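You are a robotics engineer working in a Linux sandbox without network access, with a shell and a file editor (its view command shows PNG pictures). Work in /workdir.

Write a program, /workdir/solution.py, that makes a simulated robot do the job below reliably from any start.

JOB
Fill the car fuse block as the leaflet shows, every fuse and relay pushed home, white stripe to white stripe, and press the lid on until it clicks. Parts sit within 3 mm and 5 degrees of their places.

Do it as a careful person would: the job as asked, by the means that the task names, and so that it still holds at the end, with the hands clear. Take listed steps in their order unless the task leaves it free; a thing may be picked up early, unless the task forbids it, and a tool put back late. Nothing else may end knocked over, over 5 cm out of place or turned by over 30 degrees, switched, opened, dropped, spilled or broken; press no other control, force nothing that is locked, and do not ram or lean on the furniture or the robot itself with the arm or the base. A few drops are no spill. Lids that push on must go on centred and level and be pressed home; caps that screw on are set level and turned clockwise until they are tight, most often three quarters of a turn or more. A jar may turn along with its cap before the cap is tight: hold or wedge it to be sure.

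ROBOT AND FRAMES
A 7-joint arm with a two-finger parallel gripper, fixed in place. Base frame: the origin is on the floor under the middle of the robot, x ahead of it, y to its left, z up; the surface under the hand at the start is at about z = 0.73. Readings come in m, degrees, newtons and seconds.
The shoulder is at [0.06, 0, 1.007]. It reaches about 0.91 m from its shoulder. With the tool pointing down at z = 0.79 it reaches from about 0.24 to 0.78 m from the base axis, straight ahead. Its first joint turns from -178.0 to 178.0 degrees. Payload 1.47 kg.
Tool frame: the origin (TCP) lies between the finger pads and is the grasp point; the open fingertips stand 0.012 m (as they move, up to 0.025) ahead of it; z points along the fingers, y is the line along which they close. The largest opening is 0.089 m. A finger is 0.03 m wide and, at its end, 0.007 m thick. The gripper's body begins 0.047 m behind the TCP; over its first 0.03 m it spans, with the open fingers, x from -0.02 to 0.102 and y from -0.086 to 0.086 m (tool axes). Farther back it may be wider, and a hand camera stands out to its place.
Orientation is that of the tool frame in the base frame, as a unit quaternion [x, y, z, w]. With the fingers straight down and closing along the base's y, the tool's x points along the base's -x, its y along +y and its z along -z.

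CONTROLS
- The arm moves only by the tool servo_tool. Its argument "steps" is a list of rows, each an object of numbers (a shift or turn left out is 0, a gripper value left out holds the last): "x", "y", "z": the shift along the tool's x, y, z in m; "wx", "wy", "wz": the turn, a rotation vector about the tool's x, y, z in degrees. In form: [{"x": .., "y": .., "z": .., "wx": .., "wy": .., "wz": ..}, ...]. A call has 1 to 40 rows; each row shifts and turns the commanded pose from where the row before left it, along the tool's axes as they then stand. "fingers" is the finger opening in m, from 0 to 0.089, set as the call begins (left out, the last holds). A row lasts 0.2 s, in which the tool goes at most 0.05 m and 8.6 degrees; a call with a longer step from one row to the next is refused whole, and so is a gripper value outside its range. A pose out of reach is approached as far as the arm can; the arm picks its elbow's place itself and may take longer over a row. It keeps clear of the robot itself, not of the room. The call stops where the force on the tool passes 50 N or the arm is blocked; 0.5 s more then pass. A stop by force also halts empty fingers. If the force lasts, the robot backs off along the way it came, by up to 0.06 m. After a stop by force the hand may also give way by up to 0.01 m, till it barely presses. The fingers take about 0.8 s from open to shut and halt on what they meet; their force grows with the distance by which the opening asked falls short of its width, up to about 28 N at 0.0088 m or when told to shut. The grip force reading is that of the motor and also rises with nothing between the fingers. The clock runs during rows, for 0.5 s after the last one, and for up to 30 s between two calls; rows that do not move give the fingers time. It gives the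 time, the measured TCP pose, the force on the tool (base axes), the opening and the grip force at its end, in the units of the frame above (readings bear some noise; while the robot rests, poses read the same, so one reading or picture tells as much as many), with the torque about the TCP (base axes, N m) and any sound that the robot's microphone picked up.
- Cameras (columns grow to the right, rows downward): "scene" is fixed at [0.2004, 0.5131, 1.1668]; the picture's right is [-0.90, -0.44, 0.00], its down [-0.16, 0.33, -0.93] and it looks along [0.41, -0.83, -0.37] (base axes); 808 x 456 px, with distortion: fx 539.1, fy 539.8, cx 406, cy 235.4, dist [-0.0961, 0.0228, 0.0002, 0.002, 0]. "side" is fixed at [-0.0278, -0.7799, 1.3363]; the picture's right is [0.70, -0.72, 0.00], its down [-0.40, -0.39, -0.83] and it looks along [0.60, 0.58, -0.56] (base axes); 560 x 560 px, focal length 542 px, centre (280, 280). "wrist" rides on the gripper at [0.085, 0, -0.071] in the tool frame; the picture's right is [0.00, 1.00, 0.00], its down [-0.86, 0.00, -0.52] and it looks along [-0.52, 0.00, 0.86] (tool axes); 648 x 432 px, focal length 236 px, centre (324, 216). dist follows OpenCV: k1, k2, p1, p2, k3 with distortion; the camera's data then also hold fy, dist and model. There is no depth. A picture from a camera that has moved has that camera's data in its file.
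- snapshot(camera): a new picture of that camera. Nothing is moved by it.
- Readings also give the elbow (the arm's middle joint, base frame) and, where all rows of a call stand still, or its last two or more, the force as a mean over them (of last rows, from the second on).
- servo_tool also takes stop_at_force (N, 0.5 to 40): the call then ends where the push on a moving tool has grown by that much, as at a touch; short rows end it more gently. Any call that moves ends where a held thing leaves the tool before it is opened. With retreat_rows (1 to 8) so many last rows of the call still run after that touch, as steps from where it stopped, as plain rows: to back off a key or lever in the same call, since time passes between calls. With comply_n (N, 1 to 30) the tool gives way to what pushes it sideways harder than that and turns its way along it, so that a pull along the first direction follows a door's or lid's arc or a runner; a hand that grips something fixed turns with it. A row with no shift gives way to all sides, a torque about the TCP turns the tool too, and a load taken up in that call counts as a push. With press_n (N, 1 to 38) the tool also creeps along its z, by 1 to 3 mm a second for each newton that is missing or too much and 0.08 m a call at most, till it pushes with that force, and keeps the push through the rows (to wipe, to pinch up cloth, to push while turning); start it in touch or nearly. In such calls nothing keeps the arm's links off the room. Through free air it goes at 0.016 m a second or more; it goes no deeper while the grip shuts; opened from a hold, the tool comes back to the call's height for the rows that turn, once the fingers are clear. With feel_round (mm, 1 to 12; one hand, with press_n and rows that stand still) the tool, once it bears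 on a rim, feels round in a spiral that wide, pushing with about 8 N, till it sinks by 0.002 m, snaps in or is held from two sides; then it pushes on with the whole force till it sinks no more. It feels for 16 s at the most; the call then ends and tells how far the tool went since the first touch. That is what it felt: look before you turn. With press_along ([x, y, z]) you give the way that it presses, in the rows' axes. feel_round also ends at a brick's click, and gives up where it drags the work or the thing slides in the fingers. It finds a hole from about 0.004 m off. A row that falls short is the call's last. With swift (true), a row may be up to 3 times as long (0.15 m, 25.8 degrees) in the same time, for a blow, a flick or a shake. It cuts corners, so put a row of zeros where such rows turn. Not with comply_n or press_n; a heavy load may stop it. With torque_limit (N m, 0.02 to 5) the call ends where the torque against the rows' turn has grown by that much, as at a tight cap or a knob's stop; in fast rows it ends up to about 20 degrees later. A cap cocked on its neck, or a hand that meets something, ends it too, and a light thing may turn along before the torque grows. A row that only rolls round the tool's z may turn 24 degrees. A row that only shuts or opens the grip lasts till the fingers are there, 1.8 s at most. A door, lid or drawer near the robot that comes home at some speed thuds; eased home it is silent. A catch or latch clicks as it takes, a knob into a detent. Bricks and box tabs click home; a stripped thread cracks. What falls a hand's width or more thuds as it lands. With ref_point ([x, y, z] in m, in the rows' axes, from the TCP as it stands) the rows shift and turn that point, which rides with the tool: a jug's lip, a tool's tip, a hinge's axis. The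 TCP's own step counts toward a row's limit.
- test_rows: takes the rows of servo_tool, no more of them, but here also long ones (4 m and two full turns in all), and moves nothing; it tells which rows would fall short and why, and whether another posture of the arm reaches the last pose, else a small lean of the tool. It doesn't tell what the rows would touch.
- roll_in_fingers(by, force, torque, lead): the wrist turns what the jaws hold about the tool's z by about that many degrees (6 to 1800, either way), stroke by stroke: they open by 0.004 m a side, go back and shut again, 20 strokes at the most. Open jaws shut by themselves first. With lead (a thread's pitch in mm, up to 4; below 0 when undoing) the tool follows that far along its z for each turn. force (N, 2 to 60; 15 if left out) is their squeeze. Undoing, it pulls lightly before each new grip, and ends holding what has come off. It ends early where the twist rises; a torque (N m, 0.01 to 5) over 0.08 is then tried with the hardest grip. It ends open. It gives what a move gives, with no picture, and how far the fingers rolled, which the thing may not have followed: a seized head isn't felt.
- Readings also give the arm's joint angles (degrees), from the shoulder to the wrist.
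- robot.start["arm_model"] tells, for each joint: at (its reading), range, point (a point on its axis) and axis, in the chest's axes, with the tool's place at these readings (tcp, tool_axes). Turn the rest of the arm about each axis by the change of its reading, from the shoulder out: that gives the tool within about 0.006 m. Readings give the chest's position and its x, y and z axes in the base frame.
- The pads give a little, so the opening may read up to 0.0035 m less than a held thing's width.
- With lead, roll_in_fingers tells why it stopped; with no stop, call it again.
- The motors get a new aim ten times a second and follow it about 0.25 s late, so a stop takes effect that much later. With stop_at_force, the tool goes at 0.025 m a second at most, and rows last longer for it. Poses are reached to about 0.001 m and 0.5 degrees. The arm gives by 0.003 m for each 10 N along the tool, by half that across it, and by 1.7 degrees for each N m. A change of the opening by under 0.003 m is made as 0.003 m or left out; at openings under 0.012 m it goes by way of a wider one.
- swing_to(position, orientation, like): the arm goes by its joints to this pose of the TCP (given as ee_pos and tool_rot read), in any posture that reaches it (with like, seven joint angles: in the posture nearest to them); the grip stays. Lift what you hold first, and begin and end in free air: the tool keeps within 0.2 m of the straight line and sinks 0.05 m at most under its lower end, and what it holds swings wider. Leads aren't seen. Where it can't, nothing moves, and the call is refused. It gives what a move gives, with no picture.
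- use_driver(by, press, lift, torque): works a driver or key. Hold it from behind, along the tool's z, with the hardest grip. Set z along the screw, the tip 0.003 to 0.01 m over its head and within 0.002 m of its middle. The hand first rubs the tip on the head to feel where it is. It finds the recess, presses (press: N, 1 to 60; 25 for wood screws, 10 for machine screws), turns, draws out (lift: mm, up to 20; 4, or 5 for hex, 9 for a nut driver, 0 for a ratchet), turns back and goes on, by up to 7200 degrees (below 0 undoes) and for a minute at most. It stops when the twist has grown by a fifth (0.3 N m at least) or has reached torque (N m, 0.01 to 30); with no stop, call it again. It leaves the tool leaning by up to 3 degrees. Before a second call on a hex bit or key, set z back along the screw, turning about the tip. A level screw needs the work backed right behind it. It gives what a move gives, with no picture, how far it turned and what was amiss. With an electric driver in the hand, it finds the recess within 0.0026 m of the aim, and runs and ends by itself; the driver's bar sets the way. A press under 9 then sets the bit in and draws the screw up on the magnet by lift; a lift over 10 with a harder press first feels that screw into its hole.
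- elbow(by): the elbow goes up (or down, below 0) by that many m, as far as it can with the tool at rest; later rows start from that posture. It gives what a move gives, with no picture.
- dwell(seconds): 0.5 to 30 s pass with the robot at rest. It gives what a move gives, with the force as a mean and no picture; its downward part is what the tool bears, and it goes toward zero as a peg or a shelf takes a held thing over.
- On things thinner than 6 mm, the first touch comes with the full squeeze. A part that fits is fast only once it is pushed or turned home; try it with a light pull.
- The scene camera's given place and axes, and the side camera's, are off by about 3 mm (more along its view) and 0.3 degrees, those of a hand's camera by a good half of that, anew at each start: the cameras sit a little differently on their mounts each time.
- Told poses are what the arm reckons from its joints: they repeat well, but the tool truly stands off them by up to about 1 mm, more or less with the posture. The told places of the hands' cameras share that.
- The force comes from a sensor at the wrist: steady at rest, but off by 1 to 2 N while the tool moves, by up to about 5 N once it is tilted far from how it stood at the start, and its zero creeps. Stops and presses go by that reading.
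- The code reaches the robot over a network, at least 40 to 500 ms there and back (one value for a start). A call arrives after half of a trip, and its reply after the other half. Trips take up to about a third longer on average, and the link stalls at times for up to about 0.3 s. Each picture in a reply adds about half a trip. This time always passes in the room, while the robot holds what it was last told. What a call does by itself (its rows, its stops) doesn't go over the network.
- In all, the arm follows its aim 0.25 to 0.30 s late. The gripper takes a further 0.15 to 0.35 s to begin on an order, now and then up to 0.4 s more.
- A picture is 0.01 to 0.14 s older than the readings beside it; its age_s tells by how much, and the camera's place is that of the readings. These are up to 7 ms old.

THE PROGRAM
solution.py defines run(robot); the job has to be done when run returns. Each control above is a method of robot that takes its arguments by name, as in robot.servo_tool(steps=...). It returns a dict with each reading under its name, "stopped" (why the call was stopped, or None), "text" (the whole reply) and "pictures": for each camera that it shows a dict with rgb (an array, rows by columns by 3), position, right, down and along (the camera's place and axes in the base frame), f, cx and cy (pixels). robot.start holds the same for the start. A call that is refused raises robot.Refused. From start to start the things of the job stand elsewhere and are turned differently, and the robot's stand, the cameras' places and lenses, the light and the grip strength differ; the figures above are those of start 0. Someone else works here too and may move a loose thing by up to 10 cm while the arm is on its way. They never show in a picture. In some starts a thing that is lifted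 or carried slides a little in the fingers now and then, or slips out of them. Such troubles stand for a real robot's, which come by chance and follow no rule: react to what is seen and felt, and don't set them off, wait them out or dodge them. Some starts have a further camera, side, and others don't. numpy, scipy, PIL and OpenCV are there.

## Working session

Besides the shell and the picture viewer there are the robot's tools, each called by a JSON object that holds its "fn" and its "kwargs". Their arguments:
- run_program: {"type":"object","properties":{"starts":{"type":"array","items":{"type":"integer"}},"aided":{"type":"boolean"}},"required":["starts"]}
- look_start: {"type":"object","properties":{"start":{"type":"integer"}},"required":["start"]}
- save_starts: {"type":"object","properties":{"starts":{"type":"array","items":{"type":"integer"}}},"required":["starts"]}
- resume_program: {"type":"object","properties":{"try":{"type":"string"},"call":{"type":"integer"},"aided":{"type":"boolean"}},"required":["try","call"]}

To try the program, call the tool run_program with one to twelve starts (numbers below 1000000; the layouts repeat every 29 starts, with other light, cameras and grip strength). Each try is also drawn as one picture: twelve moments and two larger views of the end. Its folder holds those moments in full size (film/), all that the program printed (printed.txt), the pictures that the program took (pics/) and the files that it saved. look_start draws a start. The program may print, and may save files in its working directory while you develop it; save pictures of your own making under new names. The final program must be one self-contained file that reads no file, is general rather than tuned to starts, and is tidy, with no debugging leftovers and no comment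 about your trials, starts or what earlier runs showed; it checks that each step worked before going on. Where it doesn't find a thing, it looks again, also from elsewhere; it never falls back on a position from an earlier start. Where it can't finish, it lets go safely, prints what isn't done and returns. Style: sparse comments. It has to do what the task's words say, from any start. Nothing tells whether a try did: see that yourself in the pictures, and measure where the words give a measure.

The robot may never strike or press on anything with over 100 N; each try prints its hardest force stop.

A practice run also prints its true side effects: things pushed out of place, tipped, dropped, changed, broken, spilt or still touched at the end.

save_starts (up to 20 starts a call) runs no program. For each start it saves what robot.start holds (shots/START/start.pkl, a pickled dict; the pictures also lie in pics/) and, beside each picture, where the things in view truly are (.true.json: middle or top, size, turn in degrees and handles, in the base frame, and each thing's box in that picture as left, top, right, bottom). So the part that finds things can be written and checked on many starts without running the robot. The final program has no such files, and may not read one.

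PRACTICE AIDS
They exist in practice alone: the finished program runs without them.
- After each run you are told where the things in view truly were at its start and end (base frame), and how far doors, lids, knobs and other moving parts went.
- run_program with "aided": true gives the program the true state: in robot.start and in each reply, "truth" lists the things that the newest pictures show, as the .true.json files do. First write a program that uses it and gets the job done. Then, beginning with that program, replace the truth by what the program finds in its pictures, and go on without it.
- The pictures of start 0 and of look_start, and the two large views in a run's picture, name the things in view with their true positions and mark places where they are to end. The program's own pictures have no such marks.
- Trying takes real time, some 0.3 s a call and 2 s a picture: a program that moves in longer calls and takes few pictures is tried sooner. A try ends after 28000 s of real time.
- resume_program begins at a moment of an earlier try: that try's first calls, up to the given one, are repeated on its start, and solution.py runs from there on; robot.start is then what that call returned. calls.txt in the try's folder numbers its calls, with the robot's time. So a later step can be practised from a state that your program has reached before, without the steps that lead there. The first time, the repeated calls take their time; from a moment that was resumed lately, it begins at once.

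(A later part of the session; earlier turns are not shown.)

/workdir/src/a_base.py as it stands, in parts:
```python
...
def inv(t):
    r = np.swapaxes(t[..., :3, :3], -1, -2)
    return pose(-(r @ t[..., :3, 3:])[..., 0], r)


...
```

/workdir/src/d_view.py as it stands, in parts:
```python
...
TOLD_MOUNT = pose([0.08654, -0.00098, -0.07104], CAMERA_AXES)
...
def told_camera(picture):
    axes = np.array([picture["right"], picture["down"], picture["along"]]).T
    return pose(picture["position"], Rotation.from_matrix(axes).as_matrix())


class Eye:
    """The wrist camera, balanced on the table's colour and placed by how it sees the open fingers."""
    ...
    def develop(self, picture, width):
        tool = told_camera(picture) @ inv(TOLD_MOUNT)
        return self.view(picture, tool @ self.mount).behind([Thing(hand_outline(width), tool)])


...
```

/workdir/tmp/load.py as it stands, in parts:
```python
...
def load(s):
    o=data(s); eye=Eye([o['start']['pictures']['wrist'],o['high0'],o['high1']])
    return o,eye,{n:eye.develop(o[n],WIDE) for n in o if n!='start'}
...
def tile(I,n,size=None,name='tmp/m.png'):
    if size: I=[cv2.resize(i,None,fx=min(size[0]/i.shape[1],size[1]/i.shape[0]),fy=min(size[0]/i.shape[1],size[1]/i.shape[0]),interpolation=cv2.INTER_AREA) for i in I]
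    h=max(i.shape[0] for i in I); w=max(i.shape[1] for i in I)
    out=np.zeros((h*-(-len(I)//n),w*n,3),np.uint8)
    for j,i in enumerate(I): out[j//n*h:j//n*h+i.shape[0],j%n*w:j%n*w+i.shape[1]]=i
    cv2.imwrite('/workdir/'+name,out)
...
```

```bash
cd /workdir; cat src/e_find.py src/b_kin.py; grep -nE "MOVE|SNAG|REPLACE" runs/011_start0/log.txt | cut -c1-190 | head -50
```

```text
# ---------------------------------------------------------------- finding things

def lattice(centre, radius, step, heights):
    """Points (heights, y, x, 3) on a level grid."""
    side = np.arange(-round(radius / step), round(radius / step) + 1) * step
    z, y, x = np.meshgrid(heights, centre[1] + side, centre[0] + side, indexing="ij")
    return np.stack([x, y, z], -1)


def vote(views, colour, points, doubt):
    """How well the pictures that see each point agree on a colour there."""
    total, count = 0, doubt
    for view in views:
        seen = view.sees(points)
        total = total + seen * sample(view.seeking(colour).share, view.project(points)[0])
        count = count + seen
    return np.float32(total / count)


def seen_part(views, shape, poses):
    points = apply_all(poses, shape.edges[::3, :3])
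    return np.max([view.sees(points) for view in views], 0).mean(-1)


def find_large(views, shape, centre, radius, table):
    """The best level pose of the block, board or lid, and how well its edges agree."""
    step, half = 0.005, 30
    plan = np.full((2 * half + 1,) * 2, TABLE)
    cells = lattice((0, 0), half * step, step, [0])[0, ..., :2]
    heights = {}
    for b, material in sorted(shape.pieces, key=lambda piece: piece[0][1, 2]):
        if material not in (OTHER, WHITE):
            plan[((cells >= b[0, :2]) & (cells <= b[1, :2])).all(-1)], heights[material] = material, b[1, 2]
    near = ndimage.binary_dilation(plan != TABLE, iterations=6)
    stamp = np.float32(np.dstack([(plan == m) / (plan == m).sum() - 0.7 * (near & (plan != m)) / (near & (plan != m)).sum()
                                  for m in heights]))
    grid = lattice(centre, radius + half * step, step, [table])[0]
    maps = np.dstack([vote(views, m, grid + z * Z, 0.1) for m, z in heights.items()])
    yaws = np.arange(0, 360, 6)
    turned = (cv2.warpAffine(stamp, cv2.getRotationMatrix2D((half, half), -float(yaw), 1), plan.shape) for yaw in yaws)
    match = np.array([cv2.matchTemplate(maps, each, cv2.TM_CCORR) for each in turned])
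    peaks = np.argwhere(match == ndimage.maximum_filter(match, 7, mode="wrap"))
    peaks = peaks[np.argsort(-match[tuple(peaks.T)])[:6]]
    poses = np.array([pose(grid[i + half, j + half], rot(Z, yaws[k])) @ pose([x, y, 0])
                      for k, i, j in peaks for x, y in itertools.product((-0.008, 0, 0.008), repeat=2)])
    poses, score = fit(views, shape.edges[::2], poses, (7, 5, 4, 3, 2), FLAT)
    score *= np.sqrt(seen_part(views, shape, poses) * np.repeat(match[tuple(peaks.T)] / (match.max() + 1e-9), 9).clip(0))
    best, score = fit(views, shape.edges, poses[[score.argmax()]], (3, 2, 1.5, 1.5), FLAT)
    return Thing(shape, best[0]), score[0] * seen_part(views, shape, best)[0]


CUBE_TURNS = Rotation.create_group("O").as_matrix().round()
ALIKE = {FUSE: [np.eye(3), rot(X, 180), rot(Y, 90), rot(Y, -90)], RELAY: CUBE_TURNS}
JOGS = pose(r=[rot(unit(axis), 14) for axis in itertools.product((0, -1, 1), repeat=3)])
SPREAD = {FUSE: [rot(Z, a) @ rot(X, b) @ rot(Y, c) for b, step in ((90, 360), (55, 60), (25, 45))
                 for a in range(0, 360, step) for c in range(0, 180, 30)]
          + [rot(Z, a) @ rot(Y, c) for a in range(0, 180, 30) for c in range(0, 180, 45)],
          RELAY: [rot(Z, a) @ rot(X, b) for b, end in ((0, 90), (30, 360)) for a in range(0, end, 15 + b)]}


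def shape_of(colour):
    return RELAY if colour <= PURPLE else FUSE


def close_ups(views, point, colour, others):
    near = [t for t in others if np.linalg.norm(t.middle - point) < (0.25 if t.colour == OTHER else 0.11)]
    return [cut.behind(near).seeking(colour) for view in views if (cut := view.around(point, 0.034))]


def compare(cuts, part):
    """How much better the pictures are explained with the part, how much of it has its colour, and its pixels."""
    gain, agree, area = 0, 0, 1
    for cut in cuts:
        drawn = cut.behind([part])
        own = drawn.depth < cut.depth
        cell, label, before = cut.cell[own], drawn.label[own], cut.label[own]
        gain += (EVIDENCE[label, cell] - EVIDENCE[before, cell]).sum()
        agree += (EVIDENCE[part.colour, cell[label == part.colour]] > -1.3).sum()
        area += (label == part.colour).sum()
    return gain, agree / area, area


def edge_score(views, thing):
    """The share of a thing's visible edges that the pictures show where they should be."""
    found = [match_edges(view.behind([]), thing.shape.edges, thing.pose[None], 1.5)[3:] for view in views]
    offset, strength = map(np.concatenate, zip(*found))
    return strength @ np.exp(-offset ** 2 / 2) / (len(offset) + 5)


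def credit(cuts, part):
    gain, agree, area = compare(cuts, part)
    return edge_score(cuts, part) * min(1, agree / 0.7) * np.clip(gain / area / 0.7, 0, 1) * min(1, area / 300)


def fit_part(cuts, point, colour):
    """The best pose of a fuse or relay near a point, in any attitude."""
    shape = shape_of(colour)
    about = pose(shape.middle)
    outline = shape.edges[shape.edges[:, 15] == OUTLINE]
    poses, score = fit(cuts, outline, pose(point, SPREAD[shape]) @ inv(about), (9, 7, 5, 4, 3, 2, 2))
    best = max(poses[np.argsort(-score)[:8]], key=lambda t: compare(cuts, Thing(shape, t, colour))[0])
    for changes in (pose(r=ALIKE[shape]), JOGS):
        poses, score = fit(cuts, shape.edges, best @ about @ changes @ inv(about), (4, 3, 2, 2, 1.5, 1.5))
        gain = np.array([compare(cuts, Thing(shape, t, colour))[0] for t in poses])
        best = poses[np.argmax(gain / np.abs(gain).max().clip(1) + score)]
    return Thing(shape, best, colour)


def plausible(part, others, ground):
    """Whether a part rests on something and its body is inside nothing."""
    body, blades = clearance(*solids([part]), others)
    return min(body, blades, ground.over(part)) < 0.005 and min(body, ground.over(part)) > -0.004


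def find_parts(views, wanted, known, centre, radius, ground):
    """Seeks parts of the wanted colours among what the known things leave unexplained."""
    grid = lattice(centre, radius, 0.005, ground.z + np.arange(0.003, 0.08, 0.005))
    drawn = [view.behind(known) for view in views]
    seen = np.array([view.sees(grid) for view in drawn])
    pixels = [np.float32(view.project(grid)[0]) for view in drawn]
    found, open_air = [], ground.room(grid) > 0
    for colour in sorted(set(wanted), reverse=True):
        shares = (view.behind(found).seeking(colour).share for view in drawn)
        votes = sum(sample(share, uv) * each for share, uv, each in zip(shares, pixels, seen)) / (seen.sum(0) + 1)
        votes = ndimage.gaussian_filter(votes, 0.8 if shape_of(colour) is FUSE else 1.4, mode="nearest") * open_air
        for _ in range(wanted.count(colour) + 2):
            point = grid[np.unravel_index(votes.argmax(), votes.shape)]
            if votes.max() < 0.25 or sum(part.colour == colour for part in found) == wanted.count(colour):
                break
            votes[np.linalg.norm(grid - point, axis=-1) < 0.02] = 0
            if cuts := close_ups(views, point, colour, known + found):
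                part = fit_part(cuts, point, colour)
                if credit(cuts, part) > 0.4 and plausible(part, known + found, ground):
                    found.append(part)
    return found


class Ground:
    """Where the table is bare, and how far out it stays clear of tall things such as the leaflet."""

    def __init__(self, kin, views, known, z):
        self.kin, self.z = kin, z
        radii = np.arange(0.25, 1.15, 0.01)
        grid = kin.place(np.arange(-180, 181)[:, None], radii, z)
        views = [view.behind(known) for view in views]
        seen = np.any([view.sees(grid) for view in views], 0)
        wood = ndimage.binary_opening(sum(view.sees(grid) * sample(
            np.float32(EVIDENCE[TABLE][view.cell] > -1) - 0.4, view.project(grid)[0]) for view in views) > 0)
        points = grid.reshape(-1, 3)
        taken = clearance(pose(points), 0 * points, known, 0.03).reshape(seen.shape) < 0.03
        foreign = ndimage.binary_opening(~wood & ~taken, np.ones((7, 9))) & seen & (np.cumsum(wood, 1) > 12)
        foreign = ndimage.binary_opening(foreign, np.ones((4, 3)))
        self.horizon = ndimage.minimum_filter1d(np.where(foreign, radii, 9).min(1), 3)
        self.bare = grid[ndimage.binary_erosion(ndimage.binary_closing(wood, iterations=3), iterations=6)]

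    def room(self, points):
        bearing, radius = self.kin.polar(points)
        return np.maximum(self.horizon[np.rint(bearing + 180).astype(int)] - radius, points[..., 2] - self.z - 0.29)

    def over(self, thing):
        return apply(thing.pose, thing.shape.corners)[:, 2].min() - self.z


# ---------------------------------------------------------------- kinematics

class Kinematics:
    """Forward and closed-form inverse kinematics from the robot's own arm model."""

    def __init__(self, start):
        model = start["arm_model"]
        chest = pose(start["chest position"], np.array(start["chest axes"]).T)
        self.low, self.high = np.array(model["range"]).T
        self.axes = unit(np.array(model["axis"]) @ chest[:3, :3].T)
        self.points = apply(chest, model["point"])
        self.tool = chest @ pose(model["tcp"], np.array(model["tool_axes"]).T)
        back = self.links(-np.array(model["at"]))
        self.axes = np.array([t[:3, :3] @ a for t, a in zip(back, self.axes)])
        self.points = np.array([apply(t, p) for t, p in zip(back, self.points)])
        self.tool = back[-1] @ self.tool
        self.shoulder = self.points[1]

    def joint(self, i, q):
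        r = rot(self.axes[i], q)
        return pose(self.points[i] - r @ self.points[i], r)

    def links(self, q):
        return list(itertools.accumulate((self.joint(i, q[..., i]) for i in range(7)), np.matmul))

    def forward(self, q):
        return self.links(q)[-1] @ self.tool

    def two_turns(self, i, a, b, sign):
        """Angles of the crossed joints i and i + 1 that take the direction a to b."""
        u, v = self.axes[i], self.axes[i + 1]
        along_u, along_v = b @ u, a @ v
        rest = 1 - along_u ** 2 - along_v ** 2
        across = sign * np.sqrt(np.where(rest < -1e-4, np.nan, np.abs(rest)))
        mid = along_u[..., None] * u + along_v[..., None] * v + across[..., None] * np.cross(u, v)
        return turn_between(u, mid, b), turn_between(v, a, mid)

    def inverse(self, tools, last=np.arange(-170.0, 171, 5)):
        """Postures (tools, choices, 7) for angles of the last joint; NaN where there is none."""
        q7 = np.broadcast_to(last, (len(tools), np.shape(last)[-1]))[..., None, None]
        hand = (tools @ inv(self.tool))[:, None, None, None] @ self.joint(6, -q7)
        elbow, wrist, axis = self.points[3], self.points[5], self.axes[3]
        seen = apply_all(inv(hand), self.shoulder[None])[..., 0, :] - wrist
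        upper, fore = self.shoulder - elbow, wrist - elbow
        cos = (upper @ upper + fore @ fore - (seen ** 2).sum(-1)) / (2 * np.linalg.norm(upper) * np.linalg.norm(fore))
        q4 = (turn_between(axis, fore, upper) % 360) - np.degrees(np.arccos(np.where(np.abs(cos) > 1, np.nan, cos)))
        bent = rot(axis, -q4) @ upper - fore
        q5, q6 = self.two_turns(4, unit(seen), unit(bent), np.array([[1], [-1]]))
        r = hand[..., :3, :3] @ rot(self.axes[5], -q6) @ rot(self.axes[4], -q5) @ rot(axis, -q4)
        aim = r @ self.axes[2]
        q1, q2 = self.two_turns(0, np.broadcast_to(self.axes[2], aim.shape), aim, np.array([1, -1]))
        left = rot(self.axes[1], -q2) @ rot(self.axes[0], -q1) @ r
        q3 = turn_between(self.axes[2], self.axes[1], left @ self.axes[1])
        return np.stack(np.broadcast_arrays(q1, q2, q3, q4, q5, q6, q7), -1).reshape(len(tools), -1, 7)

    def postures(self, tools, near=None):
        """The most comfortable posture for each pose and its cost, which is infinite out of reach."""
        choices = self.inverse(tools)
        room = np.minimum(choices - self.low, self.high - choices).min(-1)
        valid = (room > 3) & (choices[..., 3] > 30)
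        q = choices[valid]
        elbow = (rot(self.axes[1], q[:, 1]) @ rot(self.axes[2], q[:, 2]) @ (self.points[3] - self.shoulder))[:, 2]
        cost = np.full(valid.shape, np.inf)
        cost[valid] = (np.exp(-room[valid] / 4) + 0.6 * np.exp((30 - q[:, 3]) / 6) + 0.1 * np.exp(-(q[:, 5] / 12) ** 2)
                       + (q[:, 2] / 200) ** 2 + (q[:, 4] / 250) ** 4 + 0.3 * np.exp(-(elbow + 0.03) / 0.03))
        if near is not None:
            cost[valid] += np.abs(q - near).sum(-1) / 5000
        best = np.arange(len(tools)), cost.argmin(1)
        return choices[best], cost[best]

    def polar(self, points):
        d = points - self.shoulder
        return np.degrees(np.arctan2(d[..., 1], d[..., 0])), np.hypot(d[..., 0], d[..., 1])

    def place(self, bearing, radius, z):
        a = np.radians(bearing)
        x, y = self.shoulder[0] + radius * np.cos(a), self.shoulder[1] + radius * np.sin(a)
        return np.stack(np.broadcast_arrays(x, y, z), -1)
30:MOVE stand 1.32 <grey [479.9 -91.4 748. ] t90 y-13> lean 53,-40 w28 g0.14 -> [576.8 188.2 742.1]
42:REPLACE stand 1.11 <grey [606.6 -50.9 736.6] t0 y-90> lean -41,-41 w28 g0.14 -> [576.8 188.2 742.1]
46:REPLACE rest 2.63 <grey [606.6 -50.9 736.6] t0 y-90> lean -53,37 w28 g0.14 -> [594.5 205.3 744.1]
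51:REPLACE rest 2.63 <grey [606.6 -51.3 736.6] t0 y-90> lean -54,36 w28 g0.14 -> [594.5 205.3 744.1]
59:MOVE stand 1.27 <purple [648.8  72.7 744.5] t90 y-7> lean -30,60 w28 g0.11 -> [531.4 283.4 742.1]
73:REPLACE stand 1.37 <purple [607.3 -51.1 736.6] t0 y-90> lean 72,72 w28 g0.11 -> [531.4 283.4 742.1]
81:MOVE seat 0.13 <purple [531.4 283.4 748.6] t0 y1> lean 0,0 w28 g0.06 -> [ 698.5 -266.7  770. ]
94:REPLACE seat 0.12 <purple [607.3 -51.1 736.6] t0 y-90> lean -2,-2 w28 g0.06 -> [ 700.  -268.1  770. ]
109:MOVE stand 1.19 <grey [588.6 202.9 744.1] t90 y153> lean 60,-30 w28 g0.09 -> [582.8 200.8 742.1]
122:REPLACE stand 1.08 <grey [606.2 -52.  736.6] t0 y-90> lean -30,-30 w28 g0.09 -> [576.8 188.2 742.1]
130:MOVE seat 0.10 <grey [576.8 188.2 748.6] t0 y-70> lean 0,0 w28 g0.06 -> [ 581.3 -226.1  770. ]
141:REPLACE seat 0.53 <grey [606.5 -50.9 736.6] t0 y-90> lean 12,12 w28 g0.06 -> [ 580.4 -226.7  770. ]
182:SNAG the part does not go in
203:MOVE seat 0.11 <grey [ 425.6 -353.9  748. ] t1 y139> lean -1,0 w28 g0.06 -> [ 580.4 -226.4  770. ]
251:SNAG the part does not go in
273:MOVE seat 0.12 <grey [ 421.4 -360.3  748.4] t1 y-41> lean 1,0 w28 g0.06 -> [ 580.4 -226.2  770. ]
283:REPLACE seat 0.53 <grey [606.3 -51.5 736.6] t0 y-90> lean 1,1 w28 g0.06 -> [ 580.1 -226.2  770. ]
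324:SNAG the part does not go in
346:MOVE seat 0.23 <grey [ 396.8 -388.4  748.4] t4 y-40> lean 4,0 w28 g0.06 -> [ 580.5 -226.2  770. ]
395:SNAG the part does not go in
417:MOVE seat 0.43 <grey [ 421.8 -358.6  748.2] t2 y-41> lean 2,0 w28 g0.17 -> [ 580.4 -226.3  770. ]
465:SNAG the part does not go in
487:MOVE seat 0.50 <grey [ 422.2 -359.9  747.9] t1 y-41> lean -1,0 w28 g0.22 -> [ 580.5 -226.2  770. ]
535:SNAG the part does not go in
557:MOVE seat 0.50 <grey [ 422.8 -361.7  748.3] t2 y49> lean -2,0 w28 g0.22 -> [ 580.5 -226.4  770. ]
605:SNAG the part does not go in
626:MOVE seat 0.58 <grey [ 422.9 -358.5  748.2] t2 y-40> lean 2,0 w28 g0.21 -> [ 580.5 -226.2  770. ]
674:SNAG the part does not go in
696:MOVE seat 0.61 <grey [ 421.  -360.6  748.1] t1 y-41> lean -1,0 w28 g0.21 -> [ 580.3 -226.3  770. ]
744:SNAG the part does not go in
766:MOVE seat 0.62 <grey [ 421.9 -359.7  748.1] t2 y-41> lean 2,0 w28 g0.21 -> [ 580.6 -226.4  770. ]
777:REPLACE stand 1.03 <grey [606.3 -51.1 736.6] t0 y-90> lean -2,-2 w28 g0.21 -> [576.8 188.2 742.1]
783:SNAG something is in the way
797:MOVE stand 1.37 <black [ 677.1 -164.1  743.7] t90 y92> lean -30,60 w28 g0.13 -> [ 448.4 -375.   742.1]
814:MOVE seat 0.11 <black [ 448.4 -375.   748.6] t0 y-134> lean 0,0 w28 g0.06 -> [ 658.7 -254.7  770. ]
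827:REPLACE seat 0.14 <black [606.3 -51.1 736.6] t0 y-90> lean 3,3 w28 g0.06 -> [ 659.7 -254.1  770. ]
841:SNAG the part does not click home
863:MOVE stand 1.35 <grey [600.1 212.1 744.5] t90 y-101> lean -20,70 w28 g0.13 -> [582.8 200.8 742.1]
876:REPLACE stand 1.18 <grey [606.9 -50.8 736.6] t0 y-90> lean 71,71 w28 g0.13 -> [576.8 188.2 742.1]
884:MOVE seat 0.58 <grey [576.8 187.3 748.6] t0 y-10> lean 0,0 w28 g0.22 -> [ 580.6 -226.4  770. ]
935:SNAG the part does not go in
1091:SNAG the arm finds no way
1110:MOVE stand 1.23 <black [ 395.4 -337.8  744.2] t92 y114> lean 62,-30 w28 g0.09 -> [ 448.4 -375.   742.1]
1127:REPLACE rest 2.63 <black [607.5 -51.4 736.6] t0 y-90> lean -47,43 w28 g0.09 -> [594.5 205.3 744.1]
1130:SNAG the part slipped out
1185:SNAG a pose is out of reach
1274:SNAG a pose is out of reach
1278:SNAG the arm finds no way
1295:MOVE stand 1.21 <black [507.6  52.5 744.4] t91 y-115> lean 51,-40 w28 g0.09 -> [576.8 188.2 742.1]
1307:REPLACE stand 1.10 <black [606.5 -50.9 736.6] t0 y-90> lean -41,-41 w28 g0.09 -> [576.8 188.2 742.1]
```

```bash
cd /workdir; sed -n 29,183p runs/011_start0/log.txt | cut -c1-260 | sed -e "s/'stop_at_force'/sf/"
```

```text
SURVEY 0.7300928040368557 [<lid [ 483.5 -537.   758. ] t0 y165>, <block [ 627.7 -281.9  750. ] t0 y-19>, <board [606.8 -51.7 742.1] t0 y-90>, <blue [731.  -14.9 737.3] t100 y65>, <orange [491.6 -41.5 740.4] t98 y-30>, <orange [570.7  89.7 734.1] t87 y0>, <yell
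MOVE stand 1.32 <grey [479.9 -91.4 748. ] t90 y-13> lean 53,-40 w28 g0.14 -> [576.8 188.2 742.1]
   48.9 swing<approach  [502.1 -69.7 866.2] F [-1.3  0.1 -0.2] w 88.8 
   50.5 swing<approach  [477.6 -70.2 861. ] F [-1.6  0.3 -0.4] w 88.8 
   pic 14 look<approach
   56.4 lower<take {sf: 3, 'fingers': 0.034} [476.7 -69.4 768.3] F [-1.9  0.4  0.1] w 33.6 
   short 0.0
   58.0 fingers<take {'fingers': 0.0} [476.5 -69.6 768.4] F [-1.7  0.7  0.3] w 28.0 
   60.6 take<perform  [476.9 -69.5 863.6] F [-1.7  0.3 -0.8] w 28.0 
   63.9 swing<carry  [544.3  61.4 889.4] F [-1.   0.1 -0.5] w 28.0 
   67.2 swing<carry  [559.9 203.1 863.8] F [-1.   0.1 -0.8] w 28.0 
   pic 15 look<gauge
 gauge 0.23 0.34 [ 0.  -0.  -0.7][ 0.  -0.8  0. ] [ 2.2  0.  -1.7][-0.   1.4  0. ] JUMP <grey [578.6 186.9 842.3] t1 y140> [('grey cube relay', [0.577, 0.189, 0.843], 140.0, 0, [0.825, 0.862])]
REPLACE stand 1.11 <grey [606.6 -50.9 736.6] t0 y-90> lean -41,-41 w28 g0.14 -> [576.8 188.2 742.1]
   69.1 swing<carry  [557.6 204.5 864.9] F [-0.7  0.6 -0.9] w 28.0 
   pic 16 look<gauge
 gauge 0.22 0.32 [0. 0. 0.][ 0.  -0.1  0. ] [ 1.6  0.  -2.3][  0.  -12.1  -0. ] JUMP <grey [576.5 188.3 841.3] t12 y140> [('grey cube relay', [0.575, 0.19, 0.845], 140.0, 1, [0.826, 0.863])]
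REPLACE rest 2.63 <grey [606.6 -50.9 736.6] t0 y-90> lean -53,37 w28 g0.14 -> [594.5 205.3 744.1]
   71.7 swing<carry  [558.4 238.9 925.7] F [ 0.8 -0.6 -0.8] w 28.0 
   73.7 swing<carry  [571.8 195.9 867.6] F [ 1.9 -0.8 -1.3] w 28.0 
   pic 17 look<gauge
 gauge 0.33 0.35 [ 0.1 -0.   0.1][ 0.  -0.3 -0. ] [2.5 0.  0. ][ 0. -0. -0.]  <grey [588.5 203.2 839.5] t90 y37> [('grey cube relay', [0.586, 0.202, 0.843], 21.0, 77, [0.825, 0.861])]
REPLACE rest 2.63 <grey [606.6 -51.3 736.6] t0 y-90> lean -54,36 w28 g0.14 -> [594.5 205.3 744.1]
   75.4 swing<carry  [572.  195.8 868.7] F [ 1.1 -1.2 -0.6] w 28.0 
   pic 18 look<gauge
 gauge 0.39 0.40 [-0.1  0.   0. ][-0.   0.3 -0. ] [-2.4  0.  -0.1][ 0.  -0.3  0. ]  <grey [588.6 203.2 839.1] t90 y34> [('grey cube relay', [0.586, 0.202, 0.842], 21.0, 77, [0.825, 0.86])]
   81.8 lower<perform {sf: 3} [572.9 196.9 771.2] F [ 1.1 -0.8 -0.2] w 28.0 
   short -3.0
   83.5 fingers<release {'fingers': 0.034} [572.3 196.6 770.3] F [ 1.3 -0.6 -0.3] w 33.9 
   85.5 withdraw<release  [571.9 196.3 853.6] F [ 0.9 -1.3 -0.4] w 33.9 
MOVE stand 1.27 <purple [648.8  72.7 744.5] t90 y-7> lean -30,60 w28 g0.11 -> [531.4 283.4 742.1]
   87.7 swing<approach  [668.9  93.9 860.2] F [ 0.3 -0.1 -0.2] w 33.9 
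   89.8 swing<approach  [657.4  60.6 854.1] F [ 1.6 -1.2  0.1] w 33.9 
   pic 19 look<approach
   95.4 lower<take {sf: 3, 'fingers': 0.034} [657.2  60.3 767.6] F [ 1.6 -1.  -0.1] w 33.9 
   short 0.0
   97.0 fingers<take {'fingers': 0.0} [657.3  60.3 767.7] F [ 1.5 -1.   0. ] w 28.0 
   99.4 take<perform  [657.   61.  861.8] F [ 1.6 -0.5 -0.6] w 28.0 
   101.0 swing<carry  [709.2  89.4 938.1] F [ 0.8 -0.4 -1.4] w 28.0 
   103.7 swing<carry  [630.4 234.8 934.4] F [ 2.  -1.  -1.4] w 28.0 
   105.2 swing<carry  [511.  270.7 858.3] F [ 2.6 -1.5 -1.6] w 28.0 
   pic 20 look<gauge
 gauge 0.15 0.37 [-0.2 -0.  -0.2][ 0. -1.  0.] [ 1.   0.  -9.6][-0.  11.8 -0. ] JUMP <purple [533.5 284.3 833.6] t12 y31> [('purple cube relay', [0.533, 0.284, 0.837], -149.0, 11, [0.817, 0.858])]
 unsighted <grey [588.6 202.9 744.1] t90 y153> pic 20
REPLACE stand 1.37 <purple [607.3 -51.1 736.6] t0 y-90> lean 72,72 w28 g0.11 -> [531.4 283.4 742.1]
   108.0 swing<carry  [500.2 282.9 862.4] F [ 2.  -1.3 -1.7] w 28.0 
   pic 21 look<gauge
 gauge 0.36 0.36 [0. 0. 0.][ 0.  -0.3  0. ] [-0.   0.   0.3][ 0.  -0.6  0. ]  <purple [530.9 283.5 843.2] t0 y1> [('purple cube relay', [0.529, 0.284, 0.847], -179.0, 0, [0.828, 0.865])]
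   114.4 lower<perform {sf: 3} [501.5 282.9 764.9] F [ 2.2 -1.1 -1.3] w 28.0 
   short -3.0
   115.8 fingers<release {'fingers': 0.034} [501.4 283.  764. ] F [ 2.3 -1.1 -1.2] w 33.9 
   117.9 withdraw<release  [500.6 283.1 851.8] F [ 1.7 -1.2 -1.4] w 33.9 
MOVE seat 0.13 <purple [531.4 283.4 748.6] t0 y1> lean 0,0 w28 g0.06 -> [ 698.5 -266.7  770. ]
   120.4 swing<approach  [563.5 412.  912.5] F [ 2.3 -1.3 -0.6] w 33.9 
   122.8 swing<approach  [531.6 282.9 850.2] F [-0.3  0.1 -0.2] w 33.9 
   pic 22 look<approach
 unsighted <grey [588.6 202.9 744.1] t90 y153> pic 22
   127.9 lower<take {sf: 3, 'fingers': 0.034} [530.7 283.  774. ] F [ 0.  -0.2  0.2] w 33.9 
   short 0.0
   129.6 fingers<take {'fingers': 0.0} [530.7 283.  774. ] F [ 0.1 -0.1  0.1] w 28.0 
   132.0 take<perform  [530.4 282.5 868.4] F [ 0.4  0.  -0.4] w 28.0 
   134.9 swing<carry  [ 698.8 -265.1  869. ] F [ 0.  -0.4 -0.4] w 28.0 
   pic 23 look<gauge
 gauge 0.18 0.30 [ 0.  -0.  -0.2][ 0.  0. -0.] [ 0.   2.4 -3.4][-1.7 -0.  -0. ] JUMP <purple [ 699.6 -263.   840.6] t2 y-19> [('purple cube relay', [0.699, -0.265, 0.843], 161.0, 1, [0.825, 0.862])]
 tracked <block [ 628.3 -282.   750. ] t0 y-19> [ 1.7 -0.7  0. ][ 0.   0.  -0.1]
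REPLACE seat 0.12 <purple [607.3 -51.1 736.6] t0 y-90> lean -2,-2 w28 g0.06 -> [ 700.  -268.1  770. ]
   137.3 swing<carry  [ 699.  -271.1  871.8] F [ 0.7 -0.1 -0.5] w 28.0 
   pic 24 look<gauge
 gauge 0.29 0.30 [-0.   0.  -0.1][-0.1 -0.   0. ] [ 0.   0.5 -0.7][-0.5 -0.  -0. ]  <purple [ 700.3 -267.6  843.6] t0 y-19> [('purple cube relay', [0.7, -0.27, 0.846], 161.0, 2, [0.827, 0.865])]
   141.7 lower<enter {sf: 3} [ 699.3 -270.8  823.8] F [ 0.4 -0.3 -0.4] w 28.0 
   short 0.0
   pic 25 look<gauge
 gauge 0.24 0.26 [ 0.  -0.  -0.1][-0.1  0.  -0. ] [-0.  -2.9  0.8][-11.3  -0.   -0. ]  <purple [ 700.5 -267.5  795.7] t0 y-19> [('purple cube relay', [0.7, -0.27, 0.798], 161.0, 2, [0.78, 0.817])]
   143.6 enter<perform  [ 698.4 -271.2  821. ] F [ 0.3 -0.2 -0.6] w 28.0 
   145.3 lower<enter {sf: 3} [ 698.6 -271.3  813. ] F [ 0.1 -0.2  0.4] w 28.0 stopped in row 5: the force on the tool changed by as much a
   short 8.5
   148.4 press<perform {sf: 16} [ 698.5 -270.7  807.3] F [-1.   1.7  1.5] w 28.0 stopped in row 12: the force on the tool changed by as much 
   152.1 press<perform {sf: 28} [ 697.8 -270.1  802.2] F [0.5 0.7 0.3] w 28.0 stopped in row 14: the force on the tool changed by as much  heard: snap
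   153.6 fingers<release {'fingers': 0.034} [ 697.8 -270.1  802.2] F [ 0.4 -0.1  0.1] w 33.9 
   156.2 withdraw<release  [ 695.9 -270.2  849.9] F [ 0.2 -0.1  0. ] w 33.9 
MOVE stand 1.19 <grey [588.6 202.9 744.1] t90 y153> lean 60,-30 w28 g0.09 -> [582.8 200.8 742.1]
   158.6 swing<approach  [771.6 -23.4 921.7] F [ 0.3 -0.6 -0.2] w 33.9 
   160.8 swing<approach  [572.5 197.3 850.2] F [ 2.7 -1.2 -1. ] w 33.9 
   pic 26 look<approach
   166.6 lower<take {sf: 3, 'fingers': 0.034} [571.1 196.4 759.1] F [ 2.5 -0.9 -1.3] w 33.9 
   short 0.0
   168.1 fingers<take {'fingers': 0.0} [571.  196.4 759.2] F [ 2.5 -1.1 -1.2] w 28.0 
   170.7 take<perform  [571.2 196.5 854.2] F [ 2.6 -1.5 -1.6] w 28.0 
   172.2 swing<carry  [639.6 172.3 941.1] F [ 2.5 -1.3 -1.3] w 28.0 
   174.6 swing<carry  [641.5 162.2 932.6] F [ 1.3 -0.5 -0.8] w 28.0 
   176.1 swing<carry  [588.1 186.6 859.9] F [ 1.8 -1.1 -0.6] w 28.0 
   pic 27 look<gauge
 gauge 0.28 0.31 [0.3 0.  1.2][ 0.  -0.5 -0. ] [1.9 0.  1.3][ 0.  -1.1  0. ]  <grey [582.9 200.9 844.2] t1 y-69> [('grey cube relay', [0.583, 0.201, 0.845], -69.0, 1, [0.826, 0.863])]
REPLACE stand 1.08 <grey [606.2 -52.  736.6] t0 y-90> lean -30,-30 w28 g0.09 -> [576.8 188.2 742.1]
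   177.7 swing<carry  [581.5 173.9 859.2] F [ 2.1 -1.   0.1] w 28.0 
   pic 28 look<gauge
 gauge 0.24 0.25 [-0.1  0.   0.3][-0.   0.2 -0. ] [-1.2  0.   0.2][-0.   0.4 -0. ]  <grey [576.5 188.3 844.1] t0 y-70> [('grey cube relay', [0.576, 0.188, 0.844], -70.0, 1, [0.826, 0.863])]
   184.1 lower<perform {sf: 3} [582.3 173.4 763.2] F [ 2.  -1.3  0. ] w 28.0 stopped in row 15: the force on the tool changed by as much 
   short -0.5
   185.5 fingers<release {'fingers': 0.034} [582.3 173.4 763.2] F [ 1.9 -1.2 -0.2] w 33.9 
   187.7 withdraw<release  [581.6 173.8 853.6] F [ 1.9 -0.9  0.1] w 33.9 
MOVE seat 0.10 <grey [576.8 188.2 748.6] t0 y-70> lean 0,0 w28 g0.06 -> [ 581.3 -226.1  770. ]
   189.6 swing<approach  [582.8 178.5 882.2] F [0.8 0.  0. ] w 33.9 
   191.2 swing<approach  [577.  188.4 849.4] F [ 0.1 -0.2  0.4] w 33.9 
   pic 29 look<approach
   196.4 lower<take {sf: 3, 'fingers': 0.034} [576.6 188.1 773. ] F [-0.2  0.1  0.1] w 33.9 
   short 0.0
   197.8 fingers<take {'fingers': 0.0} [576.9 188.3 773.4] F [ 0.1 -0.1  0.5] w 28.0 
   200.2 take<perform  [576.7 188.6 867.6] F [ 0.   0.1 -0.7] w 28.0 
   203.1 swing<carry  [ 581.3 -225.7  868.2] F [ 0.  -0.1 -0.3] w 28.0 
   pic 30 look<gauge
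 gauge 0.12 0.26 [ 0.   0.1 -0.2][-0.9 -0.   0. ] [-0.  -1.3 -3.5][-11.6  -0.   -0. ] JUMP <grey [ 581.4 -226.2  839.6] t12 y-20> [('grey cube relay', [0.581, -0.226, 0.84], -20.0, 1, [0.821, 0.858])]
REPLACE seat 0.53 <grey [606.5 -50.9 736.6] t0 y-90> lean 12,12 w28 g0.06 -> [ 580.4 -226.7  770. ]
   204.8 swing<carry  [ 578.5 -231.8  870.5] F [ 0.  -0.6 -0.1] w 28.0 
   pic 31 look<gauge
 gauge 0.21 0.24 [ 0. -0. -0.][-0.1 -0.   0. ] [ 0.  -0.9 -2.4][ 0.8  0.  -0. ]  <grey [ 580.2 -226.6  842.5] t0 y-19> [('grey cube relay', [0.58, -0.227, 0.843], -19.0, 11, [0.822, 0.863])]
   209.2 lower<enter {sf: 3} [ 577.8 -231.7  823.4] F [ 0.7 -0.3 -0.6] w 28.0 
   short 0.0
   pic 32 look<gauge
 gauge 0.23 0.23 [ 0. -0.  0.][-0. -0.  0.] [ 0.  -0.1  0. ][-0.2 -0.  -0. ]  <grey [ 580.  -226.3  795.8] t0 y-19> [('grey cube relay', [0.58, -0.227, 0.796], -19.0, 11, [0.775, 0.816])]
   211.1 enter<perform  [ 579.  -232.5  820.6] F [ 0.3 -0.1 -0.6] w 28.0 
   212.5 lower<enter {sf: 3} [ 579.  -233.   817.4] F [ 0.6 -0.6  0.6] w 28.0 stopped in row 3: the force on the tool changed by as much a
   short 13.4
   214.1 enter<perform  [ 579.  -230.2  819.6] F [ 0.5 -0.1 -0.7] w 28.0 
   215.5 lower<enter {sf: 3} [ 579.1 -230.7  817.2] F [ 0.2 -0.6  0.4] w 28.0 stopped in row 3: the force on the tool changed by as much a
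   short 13.2
   216.9 enter<perform  [ 578.4 -233.7  820.5] F [ 0.4 -0.8  0.4] w 28.0 
   218.3 lower<enter {sf: 3} [ 578.6 -234.   817.3] F [ 0.4 -0.5  0.6] w 28.0 stopped in row 3: the force on the tool changed by as much a
   short 13.3
   219.8 enter<perform  [ 581.  -233.2  819.4] F [ 0.3 -0.2 -0.4] w 28.0 
   221.3 lower<enter {sf: 3} [ 581.2 -233.4  817.3] F [ 0.5 -0.5  0.4] w 28.0 stopped in row 3: the force on the tool changed by as much a
   short 13.3
   222.9 enter<perform  [ 575.9 -231.7  820.1] F [ 0.5 -0.5 -0.8] w 28.0 
   224.3 lower<enter {sf: 3} [ 576.3 -231.2  817.1] F [ 0.6 -0.6  0.2] w 28.0 stopped in row 3: the force on the tool changed by as much a
   short 13.1
   225.9 enter<perform  [ 579.8 -228.5  820.3] F [ 0.7 -0.4 -0.7] w 28.0 
   227.4 lower<enter {sf: 3} [ 579.8 -228.8  817.3] F [ 0.6 -0.6  0.5] w 28.0 stopped in row 3: the force on the tool changed by as much a
   short 13.3
   229.0 enter<perform  [ 577.  -235.4  820.1] F [ 0.4 -0.4 -0.3] w 28.0 
   230.4 lower<enter {sf: 3} [ 577.5 -235.5  817. ] F [ 0.7 -0.2  0.5] w 28.0 stopped in row 3: the force on the tool changed by as much a
   short 13.0
   232.1 enter<perform  [ 581.3 -230.9  820. ] F [ 0.4 -0.9 -0.3] w 28.0 
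   233.6 lower<enter {sf: 3} [ 581.5 -231.5  817. ] F [ 0.5 -0.4  0.7] w 28.0 stopped in row 3: the force on the tool changed by as much a
   short 13.0
   235.2 enter<perform  [ 575.4 -233.2  820.2] F [ 0.4 -0.4 -0.5] w 28.0 
   236.6 lower<enter {sf: 3} [ 575.6 -233.4  817.1] F [ 0.7 -0.6  0.4] w 28.0 stopped in row 3: the force on the tool changed by as much a
   short 13.1
   238.2 enter<perform  [ 580.3 -234.7  820. ] F [ 0.6 -0.2 -0.1] w 28.0 
   239.6 lower<enter {sf: 3} [ 580.7 -235.2  817. ] F [ 0.7 -0.4  0.3] w 28.0 stopped in row 3: the force on the tool changed by as much a
   short 13.0
   241.3 enter<perform  [ 576.5 -230.2  819.9] F [ 0.8 -0.6 -0.5] w 28.0 
   242.7 lower<enter {sf: 3} [ 577.  -230.1  816.6] F [ 0.7 -0.5  0.2] w 28.0 stopped in row 3: the force on the tool changed by as much a
   short 12.6
SNAG the part does not go in
   244.6 withdraw<recover  [ 576.3 -229.6  871.7] F [ 0.9 -0.6 -0.8] w 28.0 
```

```bash
cd /workdir; cat tmp/load.py; ls runs/011_start0/pics | head -8; ls runs/011_start0/pics | wc -l; ls runs/011_start11/pics | wc -l; du -sh runs
```

```text
import glob,pickle,sys,time
sys.path.insert(0,'/workdir/tmp')
for _f in sorted(glob.glob('/workdir/src/*.py')): exec(compile(open(_f).read(),_f,'exec'))
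np.set_printoptions(precision=2,suppress=True,linewidth=220)
SETS=sorted(int(f.split('/s')[-1][:-4]) for f in glob.glob('/workdir/data/s*.pkl'))
def data(s): return pickle.load(open(f'/workdir/data/s{s}.pkl','rb'))
def load(s):
    o=data(s); eye=Eye([o['start']['pictures']['wrist'],o['high0'],o['high1']])
    return o,eye,{n:eye.develop(o[n],WIDE) for n in o if n!='start'}
def wires(v,things,k=3,gamma=1,col=(255,255,0)):
    out=cv2.resize(np.clip(255*(np.clip(v.rgb[...,::-1],0,255)/255)**gamma,0,255).astype(np.uint8),None,fx=k,fy=k,interpolation=cv2.INTER_CUBIC)
    for th in things:
      for b,m in th.shape.pieces:
        t=th.pose; c=v.project(apply(t,corners(b)))[0]; eye=apply(inv(t),v.camera[:3,3]); C=corners(b)
        for i in range(8):
            for ax,j in enumerate((4,2,1)):
                if i&j: continue
                vis=any((eye[a]>b[1,a] and C[i,a]==b[1,a]) or (eye[a]<b[0,a] and C[i,a]==b[0,a]) for a in range(3) if a!=ax)
                if vis: cv2.line(out,tuple(np.rint((c[i]+.5)*k-.5).astype(int)),tuple(np.rint((c[i|j]+.5)*k-.5).astype(int)),(0,0,255) if m==WHITE else (255,0,255) if m==METAL else col,1)
    return out
def tile(I,n,size=None,name='tmp/m.png'):
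    if size: I=[cv2.resize(i,None,fx=min(size[0]/i.shape[1],size[1]/i.shape[0]),fy=min(size[0]/i.shape[1],size[1]/i.shape[0]),interpolation=cv2.INTER_AREA) for i in I]
    h=max(i.shape[0] for i in I); w=max(i.shape[1] for i in I)
    out=np.zeros((h*-(-len(I)//n),w*n,3),np.uint8)
    for j,i in enumerate(I): out[j//n*h:j//n*h+i.shape[0],j%n*w:j%n*w+i.shape[1]]=i
    cv2.imwrite('/workdir/'+name,out)
def truths(o):
    L=[]
    for n in o:
        for t in (o[n]['truth'] or []):
            if not any(u['name']==t['name'] and np.linalg.norm(np.subtract(u['centre'],t['centre']))<.008 for u in L): L.append(t)
    return L
def bboxc(th):
    c=th.shape.corners; return apply(th.pose,(c.min(0)+c.max(0))/2)
def tilt(t): return np.degrees(np.arccos(np.clip(t[2,2],-1,1)))
def yaw(t): return np.degrees(np.arctan2(t[1,0],t[0,0]))
def scene(s):
    big,parts,kd,hor,bare=pickle.load(open('/workdir/tmp/scenes.pkl','rb'))[s]; kin=Kinematics.__new__(Kinematics); kin.__dict__=kd
    g=Ground.__new__(Ground); g.kin,g.z,g.horizon,g.bare=kin,.73,hor,bare
    return kin,g,[Thing(sh,t) for sh,t in zip((FUSE_BLOCK,BOARD,LID),big)],[Thing(shape_of(c),p,c) for c,p in parts]
000_scene.json
000_scene.png
000_side.json
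000_side.png
000_wrist.json
000_wrist.png
002_wrist.json
002_wrist.png
672
4848
1.4G	runs
```

```bash
cd /workdir; cat >> tmp/load.py <<'E'
class Run:
    """pictures of a dev run; pic(n) 1-based as in log"""
    def __init__(s,name):
        s.dir='/workdir/runs/'+name; s.P=pickle.load(open(s.dir+'/pics.pkl','rb'))
        s.files=sorted((f for f in glob.glob(s.dir+'/pics/*_wrist.png') if not f.endswith('/000_wrist.png')),key=lambda f:int(f.split('/')[-1].split('_')[0]))
        s.eye=Eye([s.pic(i) for i in (1,2,3)])
    def pic(s,n): return dict(s.P[n-1],rgb=cv2.imread(s.files[n-1])[...,::-1].copy())
    def view(s,n): return s.eye.develop(s.pic(n),s.P[n-1]['w'])
    def tool(s,n): return told_camera(s.P[n-1])@inv(TOLD_MOUNT)
E
cat > tmp/t20.py <<'E'
from load import *
r=Run('011_start0'); print(len(r.P),len(r.files))
I=[]
for n in (15,16,20,21,23,25,27,30,32):
    I.append(cv2.resize(r.pic(n)['rgb'][140:330,230:420,::-1],None,fx=2.4,fy=2.4,interpolation=cv2.INTER_CUBIC))
tile(I,3)
print(r.P[24]['truth'][:3])
E
cd tmp; python3 t20.py
```

```text
333 333
[{'name': 'car fuse block', 'centre': [0.628, -0.282, 0.75], 'size': [0.2, 0.136, 0.04], 'yaw': -19.0, 'tilt': 0, 'foot_top_z': [0.73, 0.77]}, {'name': 'green maxi fuse', 'centre': [0.739, -0.111, 0.734], 'size': [0.029, 0.009, 0.034], 'yaw': -134.0, 'tilt': 87, 'foot_top_z': [0.728, 0.739]}, {'name': 'red maxi fuse', 'centre': [0.605, -0.126, 0.743], 'size': [0.029, 0.009, 0.034], 'yaw': -20.0, 'tilt': 87, 'foot_top_z': [0.737, 0.748]}]
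```

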